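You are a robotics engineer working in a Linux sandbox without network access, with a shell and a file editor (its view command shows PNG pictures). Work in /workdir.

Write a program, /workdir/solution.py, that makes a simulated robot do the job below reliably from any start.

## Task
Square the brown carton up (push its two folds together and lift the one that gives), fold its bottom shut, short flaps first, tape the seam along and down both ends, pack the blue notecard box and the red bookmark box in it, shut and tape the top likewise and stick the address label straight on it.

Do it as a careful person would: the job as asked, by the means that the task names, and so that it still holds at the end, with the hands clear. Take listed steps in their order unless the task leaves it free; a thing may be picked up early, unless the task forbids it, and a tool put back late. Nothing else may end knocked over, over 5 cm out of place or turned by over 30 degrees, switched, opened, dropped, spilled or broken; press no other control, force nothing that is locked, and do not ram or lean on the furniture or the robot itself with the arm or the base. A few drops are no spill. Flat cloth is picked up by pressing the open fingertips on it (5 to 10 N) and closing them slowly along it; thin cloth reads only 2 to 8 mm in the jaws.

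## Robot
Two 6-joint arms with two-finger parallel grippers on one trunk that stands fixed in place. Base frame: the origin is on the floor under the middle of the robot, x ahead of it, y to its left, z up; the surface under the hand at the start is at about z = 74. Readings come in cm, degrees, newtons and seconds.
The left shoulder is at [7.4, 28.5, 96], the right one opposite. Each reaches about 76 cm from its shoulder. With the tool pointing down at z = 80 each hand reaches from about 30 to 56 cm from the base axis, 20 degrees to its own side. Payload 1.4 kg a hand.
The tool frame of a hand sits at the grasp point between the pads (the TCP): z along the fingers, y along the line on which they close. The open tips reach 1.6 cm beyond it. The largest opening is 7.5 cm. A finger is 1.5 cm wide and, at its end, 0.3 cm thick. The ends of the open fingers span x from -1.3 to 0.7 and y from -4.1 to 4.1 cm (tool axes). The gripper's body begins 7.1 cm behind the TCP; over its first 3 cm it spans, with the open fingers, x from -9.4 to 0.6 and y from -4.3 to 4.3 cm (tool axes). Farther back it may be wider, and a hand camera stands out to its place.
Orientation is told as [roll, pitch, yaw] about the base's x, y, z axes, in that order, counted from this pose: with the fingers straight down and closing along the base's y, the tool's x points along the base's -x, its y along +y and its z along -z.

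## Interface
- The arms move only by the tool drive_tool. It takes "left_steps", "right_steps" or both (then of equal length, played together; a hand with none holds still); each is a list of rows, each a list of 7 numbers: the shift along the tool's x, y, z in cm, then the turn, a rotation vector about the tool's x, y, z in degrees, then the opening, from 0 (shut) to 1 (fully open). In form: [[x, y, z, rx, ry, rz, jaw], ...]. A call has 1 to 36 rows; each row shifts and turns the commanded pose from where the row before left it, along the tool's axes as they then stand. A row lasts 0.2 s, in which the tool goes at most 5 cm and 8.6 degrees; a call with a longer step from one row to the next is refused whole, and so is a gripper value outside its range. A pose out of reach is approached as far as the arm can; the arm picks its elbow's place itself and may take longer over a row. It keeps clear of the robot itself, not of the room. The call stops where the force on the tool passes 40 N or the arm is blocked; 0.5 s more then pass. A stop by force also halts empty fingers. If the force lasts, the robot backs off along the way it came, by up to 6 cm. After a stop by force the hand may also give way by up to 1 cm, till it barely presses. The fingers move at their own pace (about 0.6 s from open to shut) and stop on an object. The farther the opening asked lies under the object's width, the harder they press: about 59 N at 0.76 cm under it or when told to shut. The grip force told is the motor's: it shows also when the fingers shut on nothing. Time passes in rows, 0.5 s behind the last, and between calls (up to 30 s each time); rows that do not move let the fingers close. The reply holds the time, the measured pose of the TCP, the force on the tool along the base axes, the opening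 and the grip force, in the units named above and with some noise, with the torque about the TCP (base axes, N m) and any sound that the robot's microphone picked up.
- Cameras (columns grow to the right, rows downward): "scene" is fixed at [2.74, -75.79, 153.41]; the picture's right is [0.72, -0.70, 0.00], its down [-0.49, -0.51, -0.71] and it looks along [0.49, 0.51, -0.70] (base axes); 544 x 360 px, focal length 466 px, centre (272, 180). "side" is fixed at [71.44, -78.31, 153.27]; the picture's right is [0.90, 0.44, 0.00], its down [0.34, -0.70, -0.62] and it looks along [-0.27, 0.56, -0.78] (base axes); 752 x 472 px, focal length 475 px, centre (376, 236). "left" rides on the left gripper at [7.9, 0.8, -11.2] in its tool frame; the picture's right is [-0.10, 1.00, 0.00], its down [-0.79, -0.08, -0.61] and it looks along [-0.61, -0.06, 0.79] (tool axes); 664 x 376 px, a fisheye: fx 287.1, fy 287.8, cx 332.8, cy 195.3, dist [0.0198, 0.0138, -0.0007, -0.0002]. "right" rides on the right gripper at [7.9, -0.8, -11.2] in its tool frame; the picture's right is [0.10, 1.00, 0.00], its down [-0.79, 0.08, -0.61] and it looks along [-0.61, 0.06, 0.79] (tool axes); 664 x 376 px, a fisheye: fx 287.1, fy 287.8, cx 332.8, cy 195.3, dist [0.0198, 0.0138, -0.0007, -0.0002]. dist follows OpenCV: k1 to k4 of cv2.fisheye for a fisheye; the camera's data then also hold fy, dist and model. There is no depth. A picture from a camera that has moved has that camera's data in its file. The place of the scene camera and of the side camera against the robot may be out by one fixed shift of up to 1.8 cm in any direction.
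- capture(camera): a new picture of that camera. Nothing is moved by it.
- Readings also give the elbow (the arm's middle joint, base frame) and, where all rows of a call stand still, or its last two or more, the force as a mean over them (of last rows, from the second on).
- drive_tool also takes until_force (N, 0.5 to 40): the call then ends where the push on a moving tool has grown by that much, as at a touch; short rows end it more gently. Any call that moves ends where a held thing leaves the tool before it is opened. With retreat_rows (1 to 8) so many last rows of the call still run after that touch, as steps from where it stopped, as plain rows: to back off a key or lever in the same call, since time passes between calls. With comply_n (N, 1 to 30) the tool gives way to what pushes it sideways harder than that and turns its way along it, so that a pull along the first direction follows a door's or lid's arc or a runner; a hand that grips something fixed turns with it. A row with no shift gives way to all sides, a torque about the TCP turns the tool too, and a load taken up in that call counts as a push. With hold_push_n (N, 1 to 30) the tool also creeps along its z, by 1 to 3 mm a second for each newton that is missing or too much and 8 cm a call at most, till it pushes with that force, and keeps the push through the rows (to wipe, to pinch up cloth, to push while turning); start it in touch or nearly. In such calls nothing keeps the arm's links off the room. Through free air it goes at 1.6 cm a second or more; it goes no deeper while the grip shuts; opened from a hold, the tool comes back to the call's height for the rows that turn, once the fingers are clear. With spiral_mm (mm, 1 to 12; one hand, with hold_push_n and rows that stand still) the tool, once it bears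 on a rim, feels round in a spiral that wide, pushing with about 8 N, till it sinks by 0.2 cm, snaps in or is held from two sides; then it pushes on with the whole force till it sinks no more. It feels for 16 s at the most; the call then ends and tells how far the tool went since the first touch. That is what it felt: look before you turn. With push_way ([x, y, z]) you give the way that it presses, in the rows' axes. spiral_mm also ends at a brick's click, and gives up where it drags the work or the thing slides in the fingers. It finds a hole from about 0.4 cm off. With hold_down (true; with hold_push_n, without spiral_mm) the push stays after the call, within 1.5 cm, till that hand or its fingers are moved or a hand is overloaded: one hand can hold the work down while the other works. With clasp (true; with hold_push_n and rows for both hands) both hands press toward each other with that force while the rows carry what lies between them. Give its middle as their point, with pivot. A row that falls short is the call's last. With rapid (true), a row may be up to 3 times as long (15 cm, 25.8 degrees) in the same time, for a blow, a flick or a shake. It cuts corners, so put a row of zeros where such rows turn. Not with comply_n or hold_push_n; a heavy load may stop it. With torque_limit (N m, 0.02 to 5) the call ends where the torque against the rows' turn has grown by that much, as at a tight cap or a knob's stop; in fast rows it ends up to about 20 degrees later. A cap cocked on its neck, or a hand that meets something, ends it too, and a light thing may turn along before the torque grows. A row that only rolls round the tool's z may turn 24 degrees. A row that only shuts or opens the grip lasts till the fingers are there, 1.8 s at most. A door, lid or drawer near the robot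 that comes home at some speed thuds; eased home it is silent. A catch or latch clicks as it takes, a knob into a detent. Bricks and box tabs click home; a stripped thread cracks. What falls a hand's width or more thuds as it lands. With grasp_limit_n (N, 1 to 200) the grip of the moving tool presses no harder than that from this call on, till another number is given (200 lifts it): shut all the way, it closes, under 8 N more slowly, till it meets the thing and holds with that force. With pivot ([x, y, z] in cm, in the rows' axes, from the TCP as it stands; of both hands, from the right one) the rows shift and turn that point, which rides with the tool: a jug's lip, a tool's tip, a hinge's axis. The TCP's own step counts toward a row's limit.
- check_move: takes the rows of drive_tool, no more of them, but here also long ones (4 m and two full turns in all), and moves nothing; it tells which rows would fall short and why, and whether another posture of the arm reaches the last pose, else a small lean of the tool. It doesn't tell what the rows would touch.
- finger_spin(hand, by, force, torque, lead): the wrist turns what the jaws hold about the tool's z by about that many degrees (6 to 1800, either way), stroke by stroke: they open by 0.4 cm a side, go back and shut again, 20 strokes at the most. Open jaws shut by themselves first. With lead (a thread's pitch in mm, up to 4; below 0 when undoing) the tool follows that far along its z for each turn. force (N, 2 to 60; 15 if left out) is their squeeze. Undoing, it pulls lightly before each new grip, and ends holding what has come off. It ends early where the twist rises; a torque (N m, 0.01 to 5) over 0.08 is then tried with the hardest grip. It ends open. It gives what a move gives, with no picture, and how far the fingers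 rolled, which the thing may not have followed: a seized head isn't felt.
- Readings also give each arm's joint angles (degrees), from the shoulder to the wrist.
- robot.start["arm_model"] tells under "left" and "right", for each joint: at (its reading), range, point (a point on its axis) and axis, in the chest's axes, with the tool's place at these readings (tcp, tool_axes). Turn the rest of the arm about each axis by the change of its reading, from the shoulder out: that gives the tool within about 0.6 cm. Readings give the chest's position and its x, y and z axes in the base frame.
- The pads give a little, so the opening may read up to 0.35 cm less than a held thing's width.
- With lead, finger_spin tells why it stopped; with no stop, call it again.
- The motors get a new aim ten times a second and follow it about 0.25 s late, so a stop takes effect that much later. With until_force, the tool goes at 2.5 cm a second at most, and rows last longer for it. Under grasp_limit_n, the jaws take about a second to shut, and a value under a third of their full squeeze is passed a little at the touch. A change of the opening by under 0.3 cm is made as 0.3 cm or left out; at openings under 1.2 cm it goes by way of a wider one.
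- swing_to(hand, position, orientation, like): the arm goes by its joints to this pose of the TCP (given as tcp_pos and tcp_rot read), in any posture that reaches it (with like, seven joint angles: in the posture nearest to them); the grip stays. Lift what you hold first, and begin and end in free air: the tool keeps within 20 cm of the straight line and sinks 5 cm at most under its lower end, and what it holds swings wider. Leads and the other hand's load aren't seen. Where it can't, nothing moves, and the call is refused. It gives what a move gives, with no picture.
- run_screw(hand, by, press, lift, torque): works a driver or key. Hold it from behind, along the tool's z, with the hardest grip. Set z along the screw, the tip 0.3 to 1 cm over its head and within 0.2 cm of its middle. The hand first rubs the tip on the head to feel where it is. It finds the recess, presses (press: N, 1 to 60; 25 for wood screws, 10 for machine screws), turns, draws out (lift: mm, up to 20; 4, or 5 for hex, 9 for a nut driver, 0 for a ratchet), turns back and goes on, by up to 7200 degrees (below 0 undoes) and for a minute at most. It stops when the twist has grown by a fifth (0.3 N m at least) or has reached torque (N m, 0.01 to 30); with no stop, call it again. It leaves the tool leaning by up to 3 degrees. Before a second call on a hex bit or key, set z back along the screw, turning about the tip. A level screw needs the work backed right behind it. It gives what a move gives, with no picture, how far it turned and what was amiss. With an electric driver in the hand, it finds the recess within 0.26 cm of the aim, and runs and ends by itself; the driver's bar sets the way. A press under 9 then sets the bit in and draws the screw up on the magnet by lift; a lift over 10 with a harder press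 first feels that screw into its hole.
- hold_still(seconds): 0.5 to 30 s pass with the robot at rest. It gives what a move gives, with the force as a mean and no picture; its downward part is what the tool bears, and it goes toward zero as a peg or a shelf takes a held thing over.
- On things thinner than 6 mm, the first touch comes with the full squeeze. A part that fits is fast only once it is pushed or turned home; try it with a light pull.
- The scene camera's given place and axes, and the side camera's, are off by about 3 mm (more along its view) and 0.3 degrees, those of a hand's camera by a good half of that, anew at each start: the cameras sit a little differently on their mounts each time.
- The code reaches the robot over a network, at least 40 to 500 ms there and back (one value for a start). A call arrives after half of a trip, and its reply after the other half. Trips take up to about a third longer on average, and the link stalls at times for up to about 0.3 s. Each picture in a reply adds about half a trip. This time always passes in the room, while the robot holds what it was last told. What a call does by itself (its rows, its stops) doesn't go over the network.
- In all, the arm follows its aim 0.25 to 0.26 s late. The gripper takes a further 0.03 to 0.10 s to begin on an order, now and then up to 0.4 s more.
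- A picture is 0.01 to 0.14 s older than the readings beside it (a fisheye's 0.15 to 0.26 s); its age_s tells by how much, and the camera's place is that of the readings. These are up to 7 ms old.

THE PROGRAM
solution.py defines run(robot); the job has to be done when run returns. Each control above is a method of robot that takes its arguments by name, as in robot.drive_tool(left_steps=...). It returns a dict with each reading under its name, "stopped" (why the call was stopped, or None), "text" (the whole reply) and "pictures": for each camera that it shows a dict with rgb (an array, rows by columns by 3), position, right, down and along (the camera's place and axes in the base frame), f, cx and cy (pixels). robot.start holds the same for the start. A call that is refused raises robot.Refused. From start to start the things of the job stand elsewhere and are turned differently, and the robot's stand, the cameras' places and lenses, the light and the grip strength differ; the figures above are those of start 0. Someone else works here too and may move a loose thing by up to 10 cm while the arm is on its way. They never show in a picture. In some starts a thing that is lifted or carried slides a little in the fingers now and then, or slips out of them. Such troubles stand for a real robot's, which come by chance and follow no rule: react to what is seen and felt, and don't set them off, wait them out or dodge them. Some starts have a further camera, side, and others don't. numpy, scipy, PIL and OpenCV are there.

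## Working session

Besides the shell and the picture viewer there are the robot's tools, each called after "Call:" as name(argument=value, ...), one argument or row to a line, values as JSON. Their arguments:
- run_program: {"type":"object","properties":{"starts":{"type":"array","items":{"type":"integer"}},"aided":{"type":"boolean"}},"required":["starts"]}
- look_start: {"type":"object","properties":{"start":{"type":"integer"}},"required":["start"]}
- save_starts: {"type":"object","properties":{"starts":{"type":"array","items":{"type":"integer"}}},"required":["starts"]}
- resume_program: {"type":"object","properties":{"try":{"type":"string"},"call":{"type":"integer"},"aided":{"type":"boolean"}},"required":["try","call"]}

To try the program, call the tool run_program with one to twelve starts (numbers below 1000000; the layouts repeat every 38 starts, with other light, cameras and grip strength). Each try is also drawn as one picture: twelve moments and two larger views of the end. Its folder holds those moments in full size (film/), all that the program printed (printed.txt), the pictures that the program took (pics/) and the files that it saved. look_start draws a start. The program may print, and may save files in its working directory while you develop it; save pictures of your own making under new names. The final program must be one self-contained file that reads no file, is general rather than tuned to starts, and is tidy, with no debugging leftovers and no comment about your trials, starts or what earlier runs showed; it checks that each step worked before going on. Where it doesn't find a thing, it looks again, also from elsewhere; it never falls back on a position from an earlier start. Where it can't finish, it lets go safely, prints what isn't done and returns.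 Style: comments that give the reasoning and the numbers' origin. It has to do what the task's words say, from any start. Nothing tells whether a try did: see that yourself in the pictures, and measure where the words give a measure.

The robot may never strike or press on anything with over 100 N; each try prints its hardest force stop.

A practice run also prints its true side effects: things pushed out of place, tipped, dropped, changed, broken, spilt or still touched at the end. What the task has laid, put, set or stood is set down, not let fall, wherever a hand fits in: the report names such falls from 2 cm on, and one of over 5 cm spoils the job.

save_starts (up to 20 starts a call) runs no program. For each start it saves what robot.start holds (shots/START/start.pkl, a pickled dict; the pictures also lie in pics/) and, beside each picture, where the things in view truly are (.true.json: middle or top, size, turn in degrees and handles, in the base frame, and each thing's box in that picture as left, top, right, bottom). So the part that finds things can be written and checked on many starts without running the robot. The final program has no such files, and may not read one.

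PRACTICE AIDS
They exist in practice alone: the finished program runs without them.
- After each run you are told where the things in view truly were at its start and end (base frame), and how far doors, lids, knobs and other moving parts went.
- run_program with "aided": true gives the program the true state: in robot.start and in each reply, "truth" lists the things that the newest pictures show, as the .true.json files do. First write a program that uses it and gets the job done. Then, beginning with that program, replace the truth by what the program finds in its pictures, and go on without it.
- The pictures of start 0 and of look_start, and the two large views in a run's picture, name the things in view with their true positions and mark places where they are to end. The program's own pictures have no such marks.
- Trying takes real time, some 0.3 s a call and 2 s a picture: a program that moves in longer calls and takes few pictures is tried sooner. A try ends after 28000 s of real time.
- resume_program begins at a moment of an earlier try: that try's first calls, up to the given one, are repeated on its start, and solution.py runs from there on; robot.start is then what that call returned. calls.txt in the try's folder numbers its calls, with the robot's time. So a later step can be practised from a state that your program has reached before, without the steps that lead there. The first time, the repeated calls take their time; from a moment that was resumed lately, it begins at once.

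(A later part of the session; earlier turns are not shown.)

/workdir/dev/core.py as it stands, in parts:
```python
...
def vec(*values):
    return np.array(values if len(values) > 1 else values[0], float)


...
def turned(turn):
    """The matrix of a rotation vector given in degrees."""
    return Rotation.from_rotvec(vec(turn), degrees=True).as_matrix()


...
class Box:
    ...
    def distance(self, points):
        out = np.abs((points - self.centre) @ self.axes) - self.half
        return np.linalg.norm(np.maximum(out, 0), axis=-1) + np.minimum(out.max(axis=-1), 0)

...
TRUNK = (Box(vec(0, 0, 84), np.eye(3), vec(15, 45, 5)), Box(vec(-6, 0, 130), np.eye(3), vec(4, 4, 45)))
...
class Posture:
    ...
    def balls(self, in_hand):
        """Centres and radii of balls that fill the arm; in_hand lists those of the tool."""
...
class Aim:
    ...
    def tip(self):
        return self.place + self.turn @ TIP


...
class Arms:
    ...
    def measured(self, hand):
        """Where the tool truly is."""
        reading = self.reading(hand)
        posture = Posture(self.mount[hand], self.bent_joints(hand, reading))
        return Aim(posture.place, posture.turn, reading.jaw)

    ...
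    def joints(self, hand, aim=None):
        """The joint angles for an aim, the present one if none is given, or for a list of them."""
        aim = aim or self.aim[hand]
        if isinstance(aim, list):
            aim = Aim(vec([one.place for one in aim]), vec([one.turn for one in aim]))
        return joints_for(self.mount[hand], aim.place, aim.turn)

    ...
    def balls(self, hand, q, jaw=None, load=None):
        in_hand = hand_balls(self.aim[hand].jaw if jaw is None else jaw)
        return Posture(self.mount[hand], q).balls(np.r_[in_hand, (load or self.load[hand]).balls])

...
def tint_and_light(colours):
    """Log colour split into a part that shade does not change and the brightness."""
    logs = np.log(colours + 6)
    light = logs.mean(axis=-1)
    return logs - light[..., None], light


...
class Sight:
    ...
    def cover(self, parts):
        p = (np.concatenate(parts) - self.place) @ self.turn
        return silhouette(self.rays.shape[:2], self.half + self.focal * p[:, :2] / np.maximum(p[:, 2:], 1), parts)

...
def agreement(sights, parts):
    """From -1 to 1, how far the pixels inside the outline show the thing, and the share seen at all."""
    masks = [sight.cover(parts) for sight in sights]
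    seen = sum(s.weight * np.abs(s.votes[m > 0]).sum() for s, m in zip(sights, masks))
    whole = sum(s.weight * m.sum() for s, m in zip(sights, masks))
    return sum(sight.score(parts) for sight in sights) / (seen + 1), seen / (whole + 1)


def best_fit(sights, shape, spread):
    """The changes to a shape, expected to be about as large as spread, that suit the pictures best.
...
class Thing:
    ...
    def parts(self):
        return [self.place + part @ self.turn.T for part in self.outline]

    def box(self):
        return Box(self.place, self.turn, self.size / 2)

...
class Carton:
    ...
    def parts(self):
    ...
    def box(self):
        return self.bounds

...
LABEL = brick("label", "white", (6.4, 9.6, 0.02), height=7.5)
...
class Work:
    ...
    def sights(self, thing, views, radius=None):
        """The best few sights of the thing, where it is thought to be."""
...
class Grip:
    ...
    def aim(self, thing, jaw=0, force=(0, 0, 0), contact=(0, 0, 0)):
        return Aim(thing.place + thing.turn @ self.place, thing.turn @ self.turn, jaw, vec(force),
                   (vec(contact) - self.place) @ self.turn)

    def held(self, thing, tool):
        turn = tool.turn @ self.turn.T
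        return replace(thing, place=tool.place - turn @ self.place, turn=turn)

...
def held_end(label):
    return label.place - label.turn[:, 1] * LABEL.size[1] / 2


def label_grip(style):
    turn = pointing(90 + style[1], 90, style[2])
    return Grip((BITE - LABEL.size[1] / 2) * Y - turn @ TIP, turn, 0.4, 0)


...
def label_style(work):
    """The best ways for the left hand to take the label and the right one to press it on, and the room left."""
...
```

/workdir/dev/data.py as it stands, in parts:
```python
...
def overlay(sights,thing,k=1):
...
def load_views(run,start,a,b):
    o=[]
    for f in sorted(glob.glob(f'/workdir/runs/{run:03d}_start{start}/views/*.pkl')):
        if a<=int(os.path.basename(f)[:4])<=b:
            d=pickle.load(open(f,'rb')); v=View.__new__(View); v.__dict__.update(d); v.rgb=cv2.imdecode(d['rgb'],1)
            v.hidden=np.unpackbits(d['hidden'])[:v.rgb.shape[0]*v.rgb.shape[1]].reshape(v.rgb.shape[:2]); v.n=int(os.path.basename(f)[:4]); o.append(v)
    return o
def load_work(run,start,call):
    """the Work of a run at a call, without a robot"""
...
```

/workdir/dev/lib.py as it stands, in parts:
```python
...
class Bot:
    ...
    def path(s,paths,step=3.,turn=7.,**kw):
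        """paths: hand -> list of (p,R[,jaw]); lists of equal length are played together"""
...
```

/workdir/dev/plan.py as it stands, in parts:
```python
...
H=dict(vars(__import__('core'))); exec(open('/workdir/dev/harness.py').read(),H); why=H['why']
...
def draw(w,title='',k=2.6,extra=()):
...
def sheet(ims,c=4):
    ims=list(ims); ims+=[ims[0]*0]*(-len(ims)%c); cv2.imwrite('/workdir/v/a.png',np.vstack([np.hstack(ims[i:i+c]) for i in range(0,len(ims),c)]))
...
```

View /workdir/v/a.png

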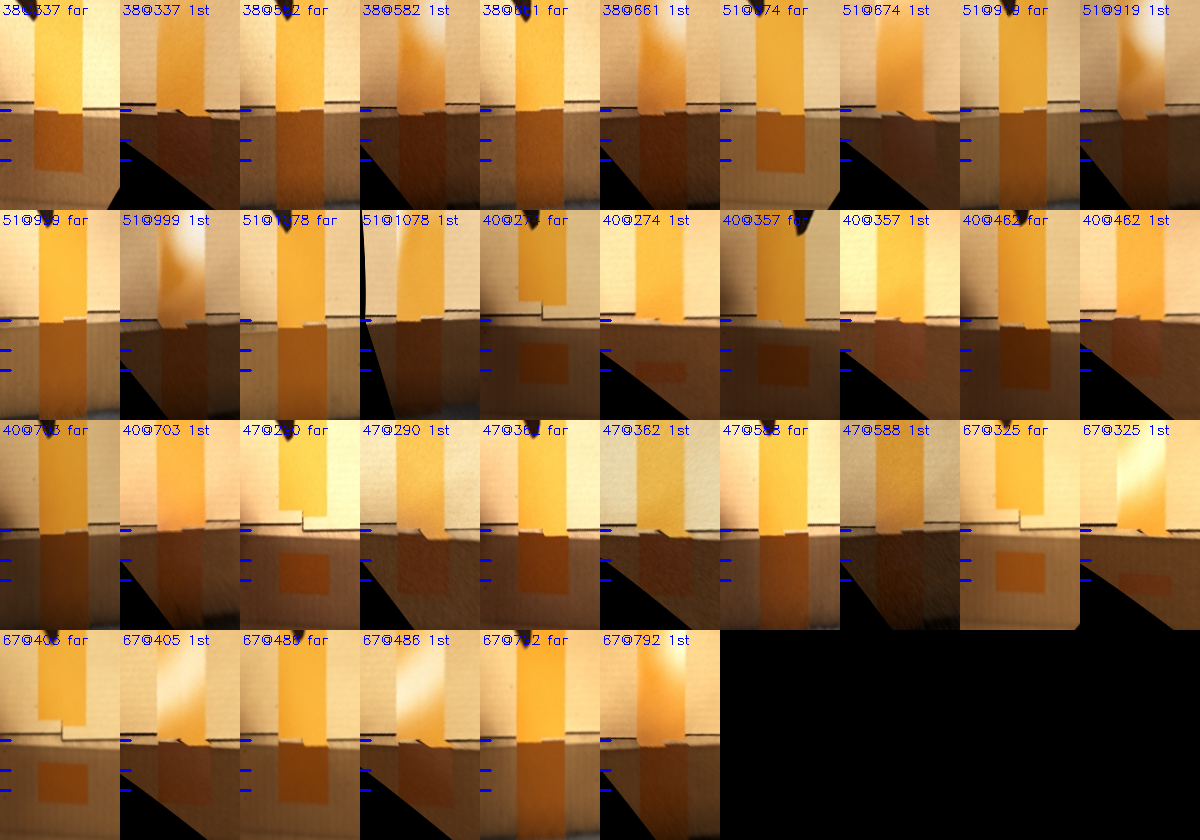

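```bash
cd /workdir; cat src/60_square.py
```

```text
# ---------------------------------------------------------------- squaring the carton up

# Up to this corner angle the right fold lies low enough to be met along the table.
NEARLY_FLAT = 10


def opened(flat, corner):
    """The lying tube at another corner angle, its lower wall where it was."""
    return lying_carton(flat.place + level(flat.yaw) * WIDTH / 2 * (cos(flat.corner) - cos(corner)), flat.yaw, corner)


# Ways to hold the hands at the folds: the slant against the carton's length, and the roll. Slanted,
# the left hand has its body on the side away from the wall that is going to rise before it.
AT_FOLDS = {"left": [(180, -90), (180, 90), (155, 90), (205, -90)], "right": list(product((-20, 0, 20), (90, -90)))}


def on_fold(flat, hand, style, corner, push=0.0, lift=2.0):
    """The left fingertips against the left fold; the right fold in the notch of the right ones.

    The right hand pushes along the short wall, which keeps the fold in the notch, and lifts it with
    the 2 N that the four creases take.
    """
    d, lower = level(flat.yaw), flat.walls()[0][3]
    out, onwards = Z * sin(corner) - d * cos(corner), Z * cos(corner) + d * sin(corner)
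    force, (slant, roll) = lift * onwards - push * out, style
    if hand == "left":
        turn = pointing(flat.yaw + slant, np.interp(corner, (40, 80), (33, 38)), roll)
        return tips_at(lower + d * LENGTH / 2, turn, 0, -d * (force @ d) - (2 + 0.1 * push) * Z)
    tilt = np.interp(corner, (30, 70, 90, 120), (35, 52, 45, 30))
    return tips_at(lower - d * LENGTH / 2 + (WIDTH - 0.1) * out, pointing(flat.yaw + slant, tilt, roll), 0.13, force)


def together(poses):
    """From a list of both hands' aims to each hand's list."""
    return {hand: [pose[hand] for pose in poses] for hand in poses[0]}


def beside_fold(flat, hand, style, height):
    aim = on_fold(flat, hand, style, flat.corner * (flat.corner > NEARLY_FLAT))
    return Aim(aim.place + level(flat.yaw) * (2 if hand == "left" else -2) + height * Z, aim.turn, aim.jaw)


def ease_at_fold(work, flat, hand, style):
    way = [beside_fold(flat, hand, style, height) for height in (0, 5)]
    way += [on_fold(flat, hand, style, corner) for corner in ((30, 70, 90, 115, 140) if hand == "right" else ())]
    return min(work.ease(flat, **{hand: way}), work.over_table(way[0].tip) - 1)


def leaning_wall(flat):
    """The left wall with its flaps when the tube is leant over farthest."""
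    (middle, *_), (along, *_), (inward, *_) = opened(flat, 140).walls()
    return Box(middle, np.c_[along, inward, cross(along, inward)], vec(WIDTH / 2, CARD / 2, CREASE[0] + FLAP[0]))


def square_up(work, push):
    arms, flat, d = work.arms, work.carton, level(work.carton.yaw)
    styles = {hand: choose("square the carton up", AT_FOLDS[hand],
                           lambda style: ease_at_fold(work, flat, hand, style)) for hand in HANDS}

    def ways(steps, hands=HANDS):
        return {hand: [on_fold(flat, hand, styles[hand], *step) for step in steps] for hand in hands}

    def corner_felt():
        span = arms.measured("right").tip - arms.measured("left").tip + LENGTH * d
        return np.degrees(np.arctan2(span[2], -span @ d))

    work.travel(**{hand: beside_fold(flat, hand, styles[hand], 5) for hand in HANDS})
    # The tips slide up to the folds on the table, so that they meet both layers.
    arms.move(step=1.5, **{hand: replace(beside_fold(flat, hand, styles[hand], -0.1), force=-2 * Z) for hand in HANDS})
    arms.move(step=0.7, **ways([(flat.corner, 2, 0)] if flat.corner > NEARLY_FLAT else [(0, 2, -2), (0, 12, -2)]))
    # The flat carton buckles at about 14 N, and then takes less and less.
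    steps = [(3, 12, 0), (7, push, 0.5), (15, push, 1), (25, 11, 2), (40, 8, 2), (55, 6, 2), (70, 5, 2)]
    # Short of upright, the tube would slide off to the left as soon as that hand leaves.
    for lift in (1.5, 4, 7):
        arms.move(step=0.8, turn=3, **ways([step for step in steps if step[0] > corner_felt() - 3] + [(90, 6, lift)]))
        if corner_felt() > 86:
            break
    # The soft left arm has given way a little, and the tube with it.
    flat = flat.slid(np.clip((arms.measured("left").tip - arms.aim["left"].tip) @ d, 0, 2) * d)
    work.note(opened(flat, corner_felt()))
    check(work.carton.corner > 86, "the folds do not give")
    arms.move(left=beside_fold(opened(flat, FLAT), "left", styles["left"], 2), **ways([(93, 7, 1.5)], ["right"]))
    work.rest("left")
    # The creases spring back by about 50 degrees, so the tube is leant over as far as it goes.
    arms.move(step=0.8, turn=3, **ways([(100, 7, 1.5), (115, 6, 1.5), (128, 4, 1.5), (140, 3, 1.5), (130, 1, 0),
                                        (115, 0, 0), (100, 0, 0)], ["right"]))
    arms.move(right=arms.aim["right"].shifted(5 * Z))
    work.note(opened(flat, 80))


def tipped(place, yaw, angle, corner):
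    """The tube with its near end raised from lying (0 degrees) to standing (90)."""
    d = level(yaw)
    return Carton(place, turned(d * angle) @ np.c_[d, Z, cross(d, Z)], corner)


def raising(lying, standing):
    """The carton on its way from lying to standing, 2.5 cm clear of the table."""
    way = []
    for k in np.linspace(0, 1, 7):
        place = lying.place + k * (standing.place - lying.place)
        place[2] = TABLE + 2.5 + (standing.place[2] - TABLE) * sin(90 * k) + (lying.place[2] - TABLE) * cos(90 * k)
        way.append(replace(tipped(place, lying.yaw + k * wrap(standing.yaw - lying.yaw), 90 * k, lying.corner),
                           upper=lying.upper))
    return way


# Ways to pinch a flap for raising: the hand, its slant off the tube's axis, its droop, and how far
# along the flap it goes towards its own side.
PINCHES = [("left", 55, 20, 0), ("left", 55, 35, 5), ("left", 70, 35, 5), ("right", 55, 20, 0)]


def pinching_long(carton, pinch, lying, jaw=0):
    """On the uppermost flap at the near end, from the hand's own side.

    As far as the tube is lying, the fingers droop against the flap, to keep the hand off the trunk.
    That leaves the flap bent out by 8 degrees, which the standing pose allows for.
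    """
    (hand, slant, droop, along), (d, n, u) = pinch, carton.turn.T
    side, droop = d if hand == "left" else -d, 8 + lying * (droop - 8)
    point = carton.walls()[0][2] - (CREASE[2] + FLAP[2] - 2.5) * u + along * side
    return tips_at(point, axes((u * cos(droop) - n * sin(droop)) * cos(slant) - side * sin(slant), side), jaw)


def taking_long(lying, pinch):
    on = pinching_long(lying, pinch, 1, 0.5)
    return [on.shifted(1.5 * Z - 5 * lying.turn[:, 2]), on]


def room_to_pinch(work, lying):
    return roomiest(PINCHES, lambda pinch: work.ease(lying, **{pinch[0]: taking_long(lying, pinch)}))[1]


def standing_way(pinch, lying, standing):
    """Aims for: the open fingers off the flap, on it, the raising, setting down, drawing off."""
    poses = raising(lying, standing)
    way = [pinching_long(pose, pinch, k) for pose, k in zip(poses, np.linspace(1, 0, len(poses)))]
    last = way[-1].shifted(-2.6 * Z)
    return [*taking_long(lying, pinch), *way, last, replace(last, jaw=0.5).backed(6)]


def stand_up(work, place_for):
    """Raise the lying tube by a long flap and stand it at place_for(work, a further rating)."""
    if room_to_pinch(work, work.carton) < -0.3:
        slide(work, "raise the carton", product(work.edge + np.arange(9, 28, 2), range(-28, -2, 3), range(70, 120, 10)),
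              lambda tube: [room_to_pinch(work, tube) + 0.5])
    arms, lying = work.arms, work.carton

    def pinch_for(standing):
        def rate(pinch):
            way = standing_way(pinch, lying, standing)
            # Where the flap is taken is not up to the place, so that counts only where it is tight.
            yield 3 * work.ease(without=["carton"], **{pinch[0]: way[:3]}) + 2
            yield work.ease(without=["carton"], **{pinch[0]: way[3:]})

        return roomiest(PINCHES, rate)

    standing = place_for(work, lambda place: (work.passage(raising(lying, place)), pinch_for(place)[1]))
    pinch = pinch_for(standing)[0]
    hand, (off, on, *way, down, away) = pinch[0], standing_way(pinch, lying, standing)
    work.travel(**{hand: off})
    arms.move(**{hand: on})
    check(0.05 < arms.grip(hand, 0) < 1, "the fingers have missed the flap")
    arms.load[hand] = Load(1.0, (lying.place - on.place) @ on.turn)
    arms.move(turn=5, **{hand: way})
    arms.move(step=1, **{hand: down})
    arms.load[hand] = Load()
    arms.grip(hand, 0.5)
    arms.move(**{hand: away})
    # The lower long wall is now the near one.
    work.note(replace(standing, corner=180 - lying.corner))


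def pressing(carton, spots, force=0.0, before=None):
    """Shut fingertips on spots on top of the carton. The table holds it back with half of their force."""
    aims, top = {}, carton.box().corners()[:, 2].max() - 0.2
    for hand, (spot, turn) in spots.items():
        point = carton.place + carton.turn @ spot
        pull = np.zeros(3) if before is None else point - before.place - before.turn @ spot
        pull = 0.5 * pull / max(np.linalg.norm(pull), 0.3)
        aims[hand] = tips_at(vec(*point[:2], top), turn, 0, force * (pull - Z))
    return aims


def sliding(carton, goal, share=1.0):
    change = vec(*(goal.place - carton.place)[:2], wrap(goal.yaw - carton.yaw))
    return [carton.slid(k * change) for k in np.linspace(0, share, 7)]


def drags(carton, goal):
    """Ways to drag the carton towards the goal: one hand can only shift it, two can also turn it.

    The pads' rubber touches only while the fingers tilt by 30 degrees at most.
    """
    single = [(sliding(carton, goal), {"right": (np.zeros(3), pointing(20, tilt))}) for tilt in (10, 30)]
    double, inside = [], np.abs(carton.box().half - 2.8)
    for share, far, across in product((1, 0.6, 0.3), (13, 9), (90, 115, 65, 140)):
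        way = sliding(carton, goal, share)
        spot = np.clip(far * level(across) @ way[3].turn, -inside, inside)
        double.append((way, {"left": (spot, pointing(-50, 30)), "right": (-spot, pointing(35, 20))}))
    if abs(wrap(goal.yaw - carton.yaw)) < 1:
        return single + double
    return double + drags(carton, laid(carton, *goal.place[:2], carton.yaw))[:2]


def drag(work, goal):
    """Drag the flat or the shut carton towards the goal."""
    arms, carton = work.arms, work.carton

    def rate(choice):
        yield work.passage(choice[0]) + 1
        yield work.ease(carton, **together([pressing(pose, choice[1]) for pose in choice[0]]))

    way, spots = choose("drag the carton", drags(carton, goal), rate)
    work.travel(**{hand: aim.shifted(5 * Z) for hand, aim in pressing(carton, spots).items()})
    # Slowly, as the arms are stiff along their fingers and the carton may not lie quite flat.
    check(arms.move(step=0.6, **together([pressing(carton, spots, force) for force in (0, 6)])),
          "the carton does not lie flat")
    arms.move(step=1, **together([pressing(pose, spots, 6, before) for before, pose in zip(way, way[1:])]))
    # Friction holds the soft arms back by a centimetre or two, which is added to their aims.
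    arms.move(step=1, **{hand: arms.aim[hand].shifted((arms.aim[hand].tip - arms.measured(hand).tip) * (1, 1, 0))
                         for hand in spots})
    arms.move(**{hand: [aim, aim.shifted(6 * Z)] for hand, aim in pressing(way[-1], spots).items()})
    work.note(way[-1])


def bring_flat(work):
    """Drag the flat carton to where both hands can square it up and one can then raise it."""
    def rooms_at(flat):
        tube = opened(flat, 80)
        yield work.gap_round(flat) + 1
        yield min(apart(leaning_wall(flat), box) for box in work.boxes("table", "carton")) + 0.5
        yield work.over_table(flat.place) - 3
        for hand in HANDS:
            yield roomiest(AT_FOLDS[hand], partial(ease_at_fold, work, flat, hand), ample=3)[1]
        # A tube that lies too near the trunk to be raised can still be slid off between both hands.
        yield max(room_to_pinch(work, tube) + 1, min(1.5, least(rooms_to_clasp(work, [tube, tube]))))

    def rate(goal):
        yield work.passage(sliding(flat, goal)) + 1
        yield from rooms_at(goal)

    for drags_left in range(5, -1, -1):
        flat = work.find(work.carton, work.look_at("right", work.carton.place, 38) + work.picture(*work.eyes.fixed))
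        now = least(rooms_at(flat))
        if now > 0.3 * drags_left or not drags_left:
            return
        spots = product(work.edge + np.arange(6, 30, 2.5), range(-34, -8, 3), (*range(60, 125, 10), flat.yaw))
        goal, room = best_place(flat, spots, rate, ample=3)
        if now > room - 0.8:
            return
        drag(work, goal)
```

```bash
cd /workdir; cat src/75_turn.py; cat src/80_label.py
```

```text
# ---------------------------------------------------------------- turning the carton over

# Ways to set a hand against an end wall: its slant off the wall's normal, the side that it comes
# from (0: the shut end, 90: the near long wall), and its roll. In all, the idle finger clears the carton.
CLASPS = [(*way, roll) for way in ((40, 60), (40, 75), (40, 45), (50, 60), (50, 75), (30, 60), (30, 75), (30, 45),
                                   (30, 20), (30, 0), (40, 0)) for roll in (90, 270)]
# The wrists follow the tipping carton only this far. The table then turns it on between the pads.
FOLLOWED = 60


def clasping(carton, hand, style, force=0.0, off=0.0):
    """Only the pads have much friction, so the open jaws straddle the corner and one pad's edge presses."""
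    (slant, around, roll), (d, n, u) = style, carton.turn.T
    around += max(0, np.degrees(np.arccos(min(1, u[2]))) - FOLLOWED)
    out, whence = d if hand == "left" else -d, u * cos(around) + n * sin(around)
    turn = axes(-out * cos(slant) - whence * sin(slant), whence) @ turned(Z * roll)
    pad = -np.sign(whence @ turn[:, 1]) * OPENING / 2 * Y
    point = carton.place + 4 * n + out * ((LENGTH + CARD) / 2 + off)
    return replace(tips_at(point - turn @ pad, turn, 1, -force * out), contact=TIP + pad)


def at_foot(tube, hand, style, force=0.0, off=0.0):
    """Shut fingertips against the foot of a short wall, and clear of it if it overhangs."""
    (slant, roll), side = style, 1 if hand == "left" else -1
    out, tilt = side * level(tube.yaw), 38 + max(0, side * (tube.corner - 90))
    point = tube.walls()[0][3] + out * (LENGTH / 2 + off) + 0.6 * Z
    return tips_at(point, pointing(heading(-out) + slant, tilt, roll), 0, -force * out)


def clasp_style(work, hand, poses):
    """The best way for that hand to press on the carton, as a function like the two above, and the room left."""
    def rate(style):
        way = [style(pose) for pose in poses]
        ends = [style(pose, off=2.5) for pose in (poses[0], poses[-1])]
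        return min(work.ease(without=["carton"], **{hand: way + ends}), work.ease(poses[0], **{hand: way[0]}))

    # Unless an end is shut, a squeeze anywhere but at the foot would shear the lying tube.
    firm = max(*poses[0].upper, *poses[0].lower) > 80
    pressing, styles = (clasping, CLASPS) if firm else (at_foot, [(0, 90), (0, -90), (-25, 90), (25, -90)])
    return roomiest((partial(pressing, hand=hand, style=style) for style in styles), rate)


def rooms_to_clasp(work, poses):
    yield work.passage(poses)
    for hand in HANDS[::-1]:
        yield clasp_style(work, hand, poses)[1]


def clasp(work, poses):
    """Take the carton between both hands through the poses."""
    arms, styles = work.arms, {hand: clasp_style(work, hand, poses)[0] for hand in HANDS}

    def both(carton, force=0.0, off=0.0):
        return {hand: styles[hand](carton, force=force, off=off) for hand in HANDS}

    work.travel(**both(poses[0], 0, 2.5))
    # It weighs 1 N; 8 N gives friction to spare and leaves the walls flat.
    arms.move(step=1, **together([both(poses[0], force) for force in (0, 8)]))
    arms.move(step=1, turn=3, **together([both(pose, 8) for pose in poses]))
    arms.move(step=1, **together([both(poses[-1]), both(poses[-1], 0, 2.5)]))
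    work.note(poses[-1])


def laying(standing):
    """The carton on its way from standing on its open flaps to lying with them towards the robot.

    It is turned in the air, set on the far flap's edge, and laid over that edge.
    """
    way = [standing]
    for angle, away, clear in ((0, 0, 1.5), (15, 0, 1.5), (30, -1, 1.5), (45, -2, 1.5), (FOLLOWED, -3, 0.5),
                               (70, -1, 0), (80, 1, 0), (90, 3, -0.2)):
        pose = tipped(standing.place + away * level(standing.yaw - 90), standing.yaw, angle - 90, 90)
        way.append(replace(pose, upper=SHUT,
                           place=pose.place + (TABLE + clear - np.concatenate(replace(pose, upper=SHUT).parts())[:, 2].min()) * Z))
    return way


def slide(work, what, spots, rate):
    """Slide the carton between both hands to the nearest of the spots that suits."""
    def rooms_at(place):
        yield work.over_table(place.box().corners()) + 3
        yield work.gap_round(place) + 1
        yield from rate(place)
        yield from (room + 0.5 for room in rooms_to_clasp(work, sliding(work.carton, place)))

    clasp(work, sliding(work.carton, choose_place(what, work.carton, spots, rooms_at)))
    work.inspect()


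def lay_down(work):
    """Slide the carton to where both hands can tip it over and one can then raise it, and tip it."""
    def rate(standing):
        way = laying(standing)
        yield from rooms_to_clasp(work, way)
        yield room_to_pinch(work, way[-1])

    for enough in (1.5, 0.5):
        if least(rate(work.carton)) < enough:
            slide(work, "tip the carton over", product(work.edge + np.arange(9, 28, 3), range(-22, 0, 4), (95, 85, 105)), rate)
    standing = work.carton
    clasp(work, laying(standing))
    check(work.inspect(otherwise=[standing]).turn[2, 1] > 0.9, "the carton has not tipped over")


# ---------------------------------------------------------------- the label

# The label sticks 2.3 cm out of its feeder; the fingertips take this much of that.
BITE = 1.4
# Ways to pinch it: how steeply the fingers come down, their slant in its plane, and the roll.
AT_LABEL = list(product((35, 45), (-25, 0, -50, -70, 25), (90, -90)))
# As the leaflet shows it: the label's middle lies this far from the seam, on the near flap.
BESIDE_SEAM = 3.5


def label_from(end, towards, pitch):
    """The label with its held end at a point, running towards a heading and dipping by the pitch."""
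    turn = turned(Z * (towards - 90)) @ turned(-X * pitch)
    return replace(LABEL, place=end + turn[:, 1] * LABEL.size[1] / 2, turn=turn)


def held_end(label):
    return label.place - label.turn[:, 1] * LABEL.size[1] / 2


def label_grip(style):
    turn = pointing(90 + style[1], 90, style[2])
    return Grip((BITE - LABEL.size[1] / 2) * Y - turn @ TIP, turn, 0.4, 0)


def peeling(label, style):
    """Aims for: before the label and astride it; pinching it and peeling it up off the feeder.

    Its first 3.2 cm bend up into line with the fingers, so the hand rises as they shut.
    """
    grip, pitch, towards = label_grip(style), style[0], wrap(label.yaw + 90, 180)
    end = label.place - LABEL.size[1] / 2 * level(towards)
    steps = ((BITE * sin(pitch), 0), (3.2 * sin(pitch), 3.2 - 3.2 * cos(pitch)), (4, 0.8), (7, 2), (12, 2))
    astride, *lifted = (grip.aim(label_from(end + up * Z + ahead * level(towards), towards, pitch))
                        for up, ahead in steps)
    astride.jaw = grip.opening
    return [astride.shifted(-4 * level(towards + style[1])), astride], lifted


def sticking(carton, grip, up, jaw=0):
    """The label's held end that far over its place."""
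    end = top_of(carton) + carton.turn @ vec(LABEL.size[1] / 2, BESIDE_SEAM, up)
    return grip.aim(label_from(end, carton.yaw + 180, 35), jaw)


def dabbing(carton, slant, along, across=0.0, force=0.0, up=0.0):
    """The right fingertips, 3 cm apart, on the label."""
    point = top_of(carton) + carton.turn @ vec(along, BESIDE_SEAM + across, up)
    return tips_at(point, pointing(carton.yaw + slant, 30), 0.4, -force * Z)


def label_style(work):
    """The best ways for the left hand to take the label and the right one to press it on, and the room left."""
    carton, label = work.carton, work.things[LABEL.name]

    def rate(choice):
        style, slant = choice
        yield work.ease(work.things[FEEDER.name], label, left=chain(*peeling(label, style)))
        yield work.ease(carton, left=[sticking(carton, label_grip(style), up) for up in (12, 2)],
                        right=dabbing(carton, slant, -3))

    return roomiest(product(AT_LABEL, (-20, -40)), rate)


def label_in_hand(work, grip):
    """The grip as the cameras show it. The label may have turned between the pads, and it droops a little."""
    tool = work.arms.measured("left")
    held = grip.held(LABEL, tool)

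    def bent(change):
        turn = held.turn @ turned(Z * change[2]) @ turned(-X * (6 + change[3]))
        return replace(held, place=held_end(held) + held.turn @ (*change[:2], 0) + turn[:, 1] * LABEL.size[1] / 2, turn=turn)

    views = work.look_at("right", held.place, 25, facing=held.turn[:, 2]) + work.picture(*work.eyes.fixed)
    found = work.fit(held, views, bent, (0.4, 0.4, 3, 4))
    check(found, "the label is not in the left hand")
    turn = axes(held.turn[:, 2], found.turn[:, 0])
    return grip.showing(replace(held, place=held_end(found) + turn[:, 1] * LABEL.size[1] / 2, turn=turn), tool)


def within_reach(work, grip):
    """The grip, allowing for a little twist of the label where the wrist would else be at its limit."""
    def twisted(angle):
        turn = turned(Y * angle)
        return replace(grip, place=turn @ grip.place, turn=turn @ grip.turn)

    return choose("bring the label down", map(twisted, (0, 3, -3, 6, -6, 10, -10)),
                  lambda one: slack(work.arms.joints("left", [sticking(work.carton, one, up) for up in (3, 2)])).min() - 1,
                  ample=3)


def clear_feeder(work):
    """Drag the carton, where needed, to where the label can be taken and brought to it."""
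    def rate(goal):
        yield work.over_table(goal.box().corners()) + 2
        yield work.passage(sliding(work.carton, goal))
        yield label_style(work.supposing(goal))[1]

    for enough in (0.8, 0.4, 0):
        if (now := label_style(work)[1]) > enough:
            return
        spots = product(work.edge + np.arange(8, 28, 3), range(-34, -8, 4), (work.carton.yaw, 115, 100))
        goal, room = best_place(work.carton, spots, rate)
        if room > now + 0.4:
            attempt(work, drag, goal)
            work.inspect()


def stick_label(work):
    arms = work.arms
    label = work.things[LABEL.name]
    work.note(feeder_under(work.find(label, work.look_at("left", label.place, 25) + work.picture(*work.eyes.fixed))))
    clear_feeder(work)
    carton, ((style, slant), room) = work.carton, label_style(work)
    check(room > NO_ROOM, "there is no room to take the label")
    (before, astride), (pinched, *lifted) = peeling(work.things[LABEL.name], style)
    work.rest("right")
    work.travel(left=before)
    arms.move(step=1, left=astride)
    arms.move(step=0.4, left=pinched)
    arms.move(step=1, left=lifted)
    # It hangs 7 cm below the fingers and its glue must touch nothing on the way.
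    grip = label_grip(style)
    arms.load["left"] = replace(grip.load(LABEL), weight=0)
    carry(work, "left", LABEL.name, [lifted[-1].towards(sticking(carton, grip, 14), k) for k in np.linspace(0, 1, 12)])
    arms.load["left"] = Load()
    grip = within_reach(work, label_in_hand(work, grip))
    # The far end lands first and is pressed on; the held end then slides off the lower finger.
    arms.move(step=1, left=sticking(carton, grip, 3))
    work.travel(LABEL.name, right=dabbing(carton, slant, -3, up=5))
    arms.move(step=1, right=[dabbing(carton, slant, -3, force=force) for force in (0, 6)])
    arms.move(step=1, left=sticking(carton, grip, 2))
    arms.grip("left", 0.25)
    arms.move(step=1, left=sticking(carton, grip, 3.2, 0.25).shifted(4 * level(carton.yaw)))
    del work.things[LABEL.name]


def press_label(work):
    """The pads grip so well that a wipe would drag the carton along, so the label is dabbed down."""
    arms, carton, spots = work.arms, work.carton, np.linspace(-3.8, 3.8, 6)
    work.rest("left")
    arms.move(step=1, right=replace(arms.aim["right"], force=np.zeros(3)).shifted(3 * Z))
    slant = choose("press the label on", (-20, -40, -60, -80),
                   lambda slant: work.ease(carton, right=[dabbing(carton, slant, along) for along in spots]))
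    work.travel(right=dabbing(carton, slant, spots[0], up=3))
    for along in spots:
        arms.move(step=1, right=[dabbing(carton, slant, along, up=1.5), dabbing(carton, slant, along, force=6)])
        arms.move(step=1, right=dabbing(carton, slant, along, up=1.5))
    arms.move(right=dabbing(carton, slant, spots[-1], up=6))


def check_label(work):
    carton = work.inspect()
    wanted = label_from(top_of(carton) + carton.turn @ vec(LABEL.size[1] / 2, BESIDE_SEAM, 0), carton.yaw + 180, 0)
    found = work.fit(wanted, work.look_at("right", wanted.place, 22) + work.picture(*work.eyes.fixed))
    check(found and alike(found, wanted, 2, 5), "the label is not seen to lie straight on the carton")
```

```bash
cd /workdir; cat > /tmp/b.py <<'E'
import sys; sys.path.insert(0,'/workdir/dev')
from plan import *
print(sorted(os.listdir('runs/098_start53/views'))[-90:][:0])
S=H['states'](98,53); p=None
for n in range(511,560):
    t=S[n][2]['address label']; row=(t['centre'],t['yaw'],t['tilt'],round(S[n][1]['left_grip_width'],1))
    if row!=p: print(n,row)
    p=row
V=load_views(98,53,511,545); print([(v.n,v.camera) for v in V])
E
python3 /tmp/b.py
```

```text
[]
511 ([58.2, 17.7, 81.5], -97.0, 0, 0.0)
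518 ([58.2, 17.7, 81.5], -97.0, 0, 3.0)
520 ([58.9, 17.6, 82.7], -97.0, 9, 0.0)
521 ([59.1, 17.5, 89.3], -96.0, 42, 0.0)
522 ([41.8, -19.5, 94.3], -140.0, 44, 0.0)
523 ([41.9, -19.6, 94.4], -140.0, 42, 0.0)
526 ([41.8, -19.6, 94.4], -140.0, 42, 0.0)
528 ([42.0, -19.5, 94.3], -139.0, 43, 0.0)
529 ([40.9, -15.5, 99.7], -139.0, 43, 0.0)
532 ([14.3, 37.9, 90.9], 46.0, 105, 0.0)
533 ([14.2, 37.9, 90.9], 46.0, 105, 0.0)
534 ([55.3, 20.5, 87.7], 23.0, 112, 0.0)
535 ([55.5, 20.3, 87.9], 23.0, 115, 0.0)
540 ([30.4, 49.5, 99.3], 24.0, 72, 0.0)
541 ([30.3, 49.4, 99.3], 24.0, 73, 0.0)
543 ([44.7, 41.6, 96.9], -68.0, 38, 0.0)
546 ([31.9, 18.8, 98.5], 0.0, 144, 0.0)
547 ([31.9, 18.8, 98.6], 0.0, 145, 0.0)
549 ([38.6, 18.7, 92.7], 172.0, 66, 0.0)
552 ([48.0, 27.2, 95.1], 61.0, 96, 0.0)
555 ([54.7, 8.8, 96.1], -98.0, 71, 0.0)
556 ([55.9, 1.4, 96.7], -129.0, 70, 0.0)
557 ([55.9, 1.5, 96.5], -129.0, 70, 0.0)
559 ([39.9, 17.1, 89.5], 165.0, 112, 0.0)
[(511, 'scene'), (514, 'left'), (516, 'scene'), (525, 'right'), (527, 'scene'), (536, 'left'), (538, 'scene'), (542, 'left'), (545, 'left')]
```

```bash
cd /workdir; cat > /tmp/b.py <<'E'
import sys; sys.path.insert(0,'/workdir/dev')
from plan import *
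w=load_work(98,53,526); V=load_views(98,53,525,527); tool=w.arms.measured('left')
style=label_style(w)[0][0]; held=label_grip(style).held(LABEL,tool); print(style,held.place)
def bent(change):
    turn = held.turn @ turned(Z * change[2]) @ turned(-X * (6 + change[3]))
    return replace(held, place=held_end(held) + held.turn @ (*change[:2], 0) + turn[:, 1] * LABEL.size[1] / 2, turn=turn)
s=w.sights(held,V); f=best_fit(s,bent,vec(.4,.4,3,4)); print(f.place,agreement(s,f.parts()))
for k in s:
    m=k.cover(f.parts())>0; t,l=tint_and_light(k.colours); print(np.median(t[m],0),np.median(l[m]))
for v in V: print(v.table_tint,v.table_light)
cv2.imwrite('v/a.png',np.hstack(overlay(s,f))[...,::-1])
E
python3 /tmp/b.py
```

```text
(35, -25, 90) [ 41.63 -18.86  95.4 ]
[ 41.42 -19.39  94.54] (np.float64(0.37253697957594223), np.float64(0.6288649984292736))
[ 0.    0.   -0.01] 5.5574355
[ 0.06  0.02 -0.08] 5.419076
[ 0.14  0.01 -0.15] 4.7105103
[ 0.09  0.02 -0.11] 4.302926
```

View /workdir/v/a.png

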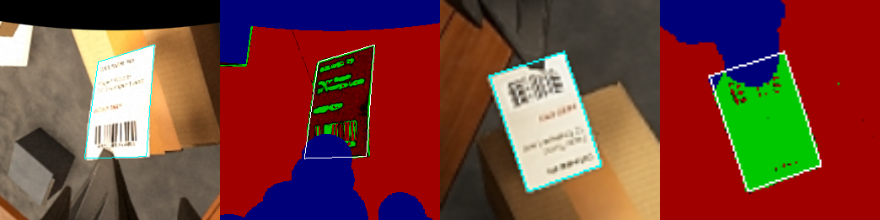

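```bash
cd /workdir; python3 dev/tr.py 98 45 128 137 l | cut -c1-170; echo; python3 dev/tr.py 98 40 92 99 | cut -c1-190; echo; ./lg 98:51 | sed -n 3,22p | cut -c1-150; python3 dev/tr.py 98 51 157 168 | cut -c1-190; cat dev/tr.py
```

```text
#128  c[36.2 -11.5 81.5] hd108 dz0.00 th0 sh79 B:0,-0,0,0 T:1,-0,0,0 L e[0.0 0.0 -0.2] F[-0.1 0.2 0.5] w0.0
#129  c[36.2 -11.5 81.5] hd108 dz0.00 th0 sh79 B:0,-0,0,0 T:1,-0,0,0 L e[0.0 0.0 -0.2] F[-0.1 0.2 0.5] w0.0
#130  c[36.2 -11.5 81.5] hd108 dz0.00 th0 sh79 B:0,-0,0,0 T:1,-0,0,0 L e[0.1 -0.2 0.1] F[-0.4 1.0 1.1] w0.0
#131  c[36.2 -11.5 81.5] hd108 dz0.00 th0 sh79 B:0,-0,0,0 T:1,-0,0,0 L e[0.2 -0.2 0.1] F[-1.0 1.8 1.9] w0.0
#132  c[36.4 -11.4 81.5] hd110 dz0.00 th0 sh78 B:0,-0,0,0 T:1,-0,0,0 L e[-0.3 0.7 -0.5] F[3.2 -9.3 -0.8] w0.0
#133  c[36.9 -12.3 81.5] hd110 dz0.00 th0 sh78 B:0,-0,0,0 T:1,-0,0,0 L e[-6.2 7.9 -0.7] F[43.3 -80.2 -88.3] w0.0
#134  c[37.3 -12.7 81.5] hd109 dz0.00 th0 sh77 B:0,-0,0,0 T:1,-0,0,0 L e[-4.9 4.9 -0.6] F[25.5 -44.1 -54.2] w0.0
#135  c[37.3 -12.7 81.5] hd109 dz0.00 th0 sh77 B:0,-0,0,0 T:1,-0,0,0 L e[-0.1 0.0 -0.0] F[0.2 -0.2 0.0] w0.0
#136  c[37.3 -12.7 81.5] hd109 dz0.00 th0 sh77 B:0,-0,0,0 T:1,-0,0,0 L e[-0.1 -0.0 -0.1] F[0.1 -0.0 0.6] w0.0
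#137  c[37.3 -12.7 81.5] hd109 dz0.00 th0 sh77 B:0,-0,0,0 T:1,-0,0,0 L e[-0.1 0.0 -0.0] F[0.1 -0.1 0.4] w0.0

#92  c[39.1 -16.1 74.6] hd68 dz0.02 th0 sh2 B:0,-0,0,0 T:0,-0,0,0 L e[0.1 0.0 -0.3] F[-0.7 0.5 1.6] w0.0 R e[-0.1 0.2 -0.3] F[-0.7 -0.6 2.6] w0.0
#93  c[39.1 -16.1 74.6] hd68 dz0.02 th0 sh2 B:0,-0,0,0 T:0,-0,0,0 L e[0.1 0.0 0.2] F[-0.2 -0.1 -0.3] w0.0 R e[-0.1 0.2 -0.3] F[-0.7 -0.6 2.4] w0.0
#94  c[39.1 -16.1 74.6] hd68 dz0.02 th0 sh2 B:0,-0,0,0 T:0,-0,0,0 L e[0.1 0.0 0.2] F[-0.2 -0.2 -0.4] w0.0 R e[-0.1 0.2 -0.0] F[-0.1 -0.5 0.6] w1.0
#95  c[39.1 -16.1 74.6] hd68 dz0.02 th0 sh2 B:0,-0,0,0 T:0,-0,0,0 L e[-0.2 0.1 0.1] F[0.1 -0.3 -2.4] w0.0 R e[-0.2 0.1 0.3] F[1.1 1.2 -4.8] w1.0
#96  c[39.1 -16.1 74.6] hd68 dz0.02 th0 sh2 B:0,-0,0,0 T:0,-0,0,0 L e[0.6 2.1 0.2] F[-4.9 -15.5 -5.8] w0.0 R e[-0.6 -1.5 0.1] F[10.3 19.1 -13.1] w1.0
#97  c[42.4 -9.2 81.8] hd69 dz0.01 th0 sh91 B:0,-0,0,0 T:0,-0,0,0 L e[0.2 0.4 0.1] F[-0.7 -2.7 -3.4] w0.0 R e[0.5 0.3 0.8] F[0.1 0.9 -7.7] w0.9
#98  c[42.6 -8.7 81.6] hd69 dz0.00 th0 sh95 B:0,-0,0,0 T:0,-0,0,0 L e[-0.2 -0.2 -0.5] F[0.3 0.8 1.3] w0.0 R e[0.4 0.2 0.8] F[0.6 1.5 -9.7] w0.9
#99  c[42.6 -8.7 81.6] hd69 dz0.00 th0 sh95 B:0,-0,0,0 T:0,-0,0,0 L e[0.4 0.3 -0.4] F[-0.5 -0.0 3.7] w0.0 R e[0.4 0.2 0.8] F[0.6 1.4 -9.6] w0.9

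 =0@56 =1@56 =2@92
 #161 STOP stopped in row 13 (left hand): the arm was blocked (hand on something outside); the commanded pose is now the measured one
 #162 STOP stopped in row 11 (left hand): the force on the tool passed its limit at 41 N (the readings are from after the stop); the commanded pose is
 #163 STOP stopped in row 10 (left hand): the force on the tool passed its limit at 40 N (the readings are from after the stop); the commanded pose is
 #164 STOP stopped in row 14 (left hand): the force on the tool passed its limit at 43 N (the readings are from after the stop); the commanded pose is
Looking again: the folds do not give
 #181 seen [37.8 -21.5 74.7] hd75 c4 [0 0 0 0] m1.00 | [37.8 -21.5 74.6] hd75 sh2
 #266 seen [37.9 -13.9 74.6] hd51 c4 [0 0 0 0] m1.00 | [38.0 -13.8 74.6] hd51 sh2
Trying again: the carton does not stay open
Looking again: there is no room to square the carton up
 #353 seen [37.2 -13.9 74.6] hd54 c3 [0 0 0 0] m1.00 | [37.2 -13.8 74.6] hd54 sh2
Looking again: there is no room to square the carton up
 #434 seen [36.9 -13.8 74.6] hd54 c3 [0 0 0 0] m1.00 | [36.9 -13.7 74.6] hd54 sh2
Trying again: the carton does not stay open
 #462 SHORT right hand out of reach, approached as far as the arm can row 9 (row 9: the arm would meet the robot's body; short by 0.6 cm and 2.0 degre
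 #477 seen [36.7 -2.6 81.2] hd76 c77 [0 0 0 0] m0.99 | [36.6 -2.8 81.3] hd76 sh75
 =3@477
 #490 seen [35.0 -4.3 81.1] hd88 c74 [0 0 0 0] m0.99 | [34.9 -4.5 81.2] hd89 sh73
 #508 seen [41.0 -19.0 86.2] hd122 c110 [0 0 0 0] m0.99 | [41.0 -19.1 86.1] hd122 sh69 B:0,0,0,-8 T:-0,0,1,0
 =4@508
#157  c[40.3 -23.6 74.6] hd85 dz0.02 th0 sh2 B:0,-0,0,0 T:0,-0,0,0 L e[0.0 -0.0 -0.3] F[-0.4 0.4 1.2] w0.0 R e[0.2 -0.0 0.2] F[0.2 0.1 -1.2] w0.0
#158  c[40.3 -23.6 74.6] hd85 dz0.02 th0 sh2 B:0,-0,0,0 T:0,-0,0,0 L e[0.3 -0.4 0.3] F[-0.2 0.7 0.2] w0.0 R e[0.2 -0.0 0.2] F[0.2 0.1 -1.2] w0.0
#159  c[40.3 -23.6 74.6] hd85 dz0.02 th0 sh2 B:0,-0,0,0 T:0,-0,0,0 L e[0.2 -0.4 0.3] F[-0.2 0.7 0.2] w0.0 R e[0.0 -0.0 0.2] F[0.1 0.3 -0.9] w1.0
#160  c[40.3 -23.6 74.6] hd85 dz0.02 th0 sh2 B:0,-0,0,0 T:0,-0,0,0 L e[0.0 -0.1 3.1] F[3.0 -8.0 -13.6] w0.0 R e[0.1 -0.3 0.2] F[-0.1 0.8 -3.1] w1.0
#161  c[39.7 -23.1 74.6] hd82 dz0.02 th0 sh2 B:0,-0,0,0 T:0,-0,0,0 L e[-0.3 2.4 2.8] F[3.1 -26.8 -20.0] w0.0 R e[-1.3 -0.3 0.2] F[2.8 13.3 -3.2] w1.0
#162  c[39.4 -22.9 74.6] hd81 dz0.02 th0 sh2 B:0,-0,0,0 T:0,-0,0,0 L e[-0.5 1.5 3.0] F[5.3 -17.6 -20.7] w0.0 R e[-3.3 -14.6 -14.5] F[17.4 13.8 31.4] w1.0
#163  c[38.4 -22.0 74.6] hd77 dz0.02 th0 sh2 B:0,-0,0,0 T:0,-0,-0,0 L e[-0.7 1.2 3.1] F[5.2 -19.6 -20.5] w0.0 R e[-3.5 -13.6 -14.1] F[18.0 13.9 29.2] w1.0
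#164  c[37.8 -21.5 74.6] hd75 dz0.02 th0 sh2 B:0,0,0,0 T:0,-0,-0,0 L e[-0.7 0.3 3.8] F[5.1 -21.4 -20.2] w0.0 R e[-4.0 -12.8 -12.7] F[19.1 16.7 23.6] w1.0
#165  c[37.8 -21.5 74.6] hd75 dz0.02 th0 sh2 B:0,0,0,0 T:0,-0,-0,0 L e[0.3 -0.5 0.4] F[-0.4 1.3 0.1] w0.0 R e[0.3 0.4 0.2] F[-0.6 -0.9 -0.3] w1.0
#166  c[37.8 -21.5 74.6] hd75 dz0.02 th0 sh2 B:0,0,0,0 T:0,-0,-0,0 L e[0.1 -0.5 -0.5] F[-0.7 3.3 2.7] w0.0 R e[0.3 0.4 0.2] F[-0.6 -0.9 -0.3] w1.0
#167  c[37.8 -21.5 74.6] hd75 dz0.02 th0 sh2 B:0,0,0,0 T:0,-0,-0,0 L e[0.0 -0.5 -0.6] F[-0.7 3.5 2.9] w0.0 R e[0.1 0.8 0.5] F[-0.6 -1.8 -0.5] w2.5
#168  c[37.8 -21.5 74.6] hd75 dz0.02 th0 sh2 B:0,0,0,0 T:0,-0,-0,0 L e[0.0 -0.5 -0.6] F[-0.7 3.5 2.9] w0.0 R e[0.0 0.7 0.1] F[-0.2 -2.2 0.8] w2.5
"""tr RUN START a b [hands]: true carton and the hands' errors and forces, call by call"""
import sys; sys.path.insert(0,'/workdir/dev')
from data import *
import core,types
a=sys.argv[1:]; G=dict(vars(core)); exec(open('/workdir/dev/harness.py').read(),G); X=G['states'](int(a[0]),a[1])
hands=[h for h in HANDS if len(a)<5 or h[0] in a[4]]
for n in range(int(a[2]),int(a[3])+1):
    if n not in X: continue
    _,r,T,off,stt=X[n]; A=Arms(Fake(0)); A.__dict__.update(G['thaw'](stt)[1]); A.reply=r
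    G['S']=types.SimpleNamespace(n=n,r=r,T=T,off=off); G['ARMS']=A; G['st']('',hands)
```

```bash
cd /workdir; cat > dev/gaps.py <<'E'
"""gaps RUN START hand calls...: force reading and the nearest things at the measured pose and at the aim"""
import sys; sys.path.insert(0,'/workdir/dev')
from data import *
run,s,h=int(sys.argv[1]),sys.argv[2],{'l':'left','r':'right'}[sys.argv[3]]
for n in map(int,sys.argv[4:]):
    w=load_work(run,s,n); a=w.arms; o=[]
    for m in(a.measured(h),a.aim[h]):
        q=a.joints(h,m); c,r=a.balls(h,q); B=[*((k,t.box()) for k,t in w.things.items()),('table',w.table),('trunk',TRUNK[0]),('mast',TRUNK[1])]
        G=sorted((((g:=(b.distance(c)-r)[2:]).min()),k[:7],g.argmin()+2) for k,b in B); o.append(' '.join(f'{k}/b{i}:{g:.1f}' for g,k,i in G[:4]))
    m=a.measured(h); print(n,'tip',m.tip.round(1),'z',m.turn[:,2],'F',a.reply[h+'_wrist_force'],'q',a.joints(h,m).round(),'\n    ',o[0],'| aim',o[1])
E
python3 dev/gaps.py 98 45 l 131 132 133 134; python3 dev/gaps.py 98 51 l 159 160 161; python3 dev/gaps.py 98 40 r 95 96; python3 - <<'E'
import sys; sys.path.insert(0,'/workdir/dev')
from plan import *
sheet([draw(load_work(98,s,n),f'{s}@{n}') for s,n in((45,131),(45,134),(51,159),(51,266))])
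E
```

```text
131 tip [31.8  1.8 74.8] z [ 0.43 -0.45 -0.79] F [1.1, -0.5, -1.6] q [-40.  30. 145. -35.  -3. -83.] 
     table/b30:0.6 carton/b24:1.7 trunk/b17:2.6 red boo/b19:2.8 | aim table/b30:0.5 carton/b24:2.0 trunk/b17:2.5 red boo/b19:2.7
132 tip [32.1  0.4 74.2] z [ 0.42 -0.42 -0.8 ] F [-3.1, 9.6, 0.8] q [-42.  32. 141. -31.  -1. -84.] 
     table/b30:0.0 carton/b24:0.2 trunk/b17:3.1 red boo/b19:3.2 | aim carton/b24:-0.5 table/b30:0.5 trunk/b17:3.3 red boo/b19:3.6
133 tip [32.3  0.2 74. ] z [ 0.4  -0.41 -0.82] F [0.2, -0.2, 0.4] q [-42.  32. 139. -29.  -2. -84.] 
     table/b30:-0.2 carton/b24:-0.0 red boo/b19:3.2 trunk/b17:3.5 | aim carton/b28:-6.9 table/b30:0.5 label/b18:3.1 label f/b18:5.0
134 tip [32.8 -0.4 74.2] z [ 0.4  -0.41 -0.82] F [-0.3, 0.7, 1.0] q [-42.  33. 137. -26.  -2. -84.] 
     carton/b24:-0.8 table/b30:0.0 red boo/b19:3.8 trunk/b17:4.0 | aim carton/b26:-5.5 table/b30:0.5 label/b18:2.8 label f/b18:4.7
159 tip [42.3 -4.5 79.4] z [ 0.19 -0.51 -0.84] F [1.2, -0.7, -0.4] q [-31.  44.  94.  18. -22. -58.] 
     label/b33:2.5 label f/b19:3.5 carton/b30:4.5 table/b30:5.2 | aim label/b35:2.5 label f/b19:3.5 carton/b30:4.4 table/b30:5.0
160 tip [42.1 -4.2 77.1] z [ 0.19 -0.51 -0.84] F [-10.3, 7.3, 16.8] q [-31.  47.  95.  14. -22. -58.] 
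     label/b35:1.2 label f/b19:1.8 carton/b24:2.7 table/b30:2.9 | aim table/b30:-0.1 label/b29:0.7 label f/b19:0.7 carton/b24:1.6
161 tip [41.6 -3.7 76.9] z [ 0.16 -0.42 -0.89] F [-0.2, 0.5, 1.2] q [-32.  47.  93.  21. -18. -64.] 
     label/b29:1.6 label f/b19:2.6 table/b30:2.8 carton/b24:2.8 | aim carton/b24:-0.4 table/b30:-0.0 label/b19:0.2 label f/b19:0.6
95 tip [ 31.6 -34.1  74.3] z [ 0.38  0.43 -0.82] F [-1.7, -1.0, 8.2] q [-31.  30. 138.  11.  31.  10.] 
     table/b24:-0.2 carton/b30:1.1 trunk/b17:3.0 tape gu/b18:3.7 | aim table/b24:-0.4 carton/b30:1.2 trunk/b17:3.1 tape gu/b18:3.5
96 tip [ 31.9 -33.9  74.3] z [ 0.38  0.41 -0.83] F [0.2, 0.3, 0.4] q [-30.  29. 138.   9.  30.  12.] 
     table/b24:-0.2 carton/b30:0.8 trunk/b17:3.3 tape gu/b18:3.9 | aim carton/b30:-0.8 table/b24:-0.3 trunk/b17:3.8 tape gu/b18:4.7
```

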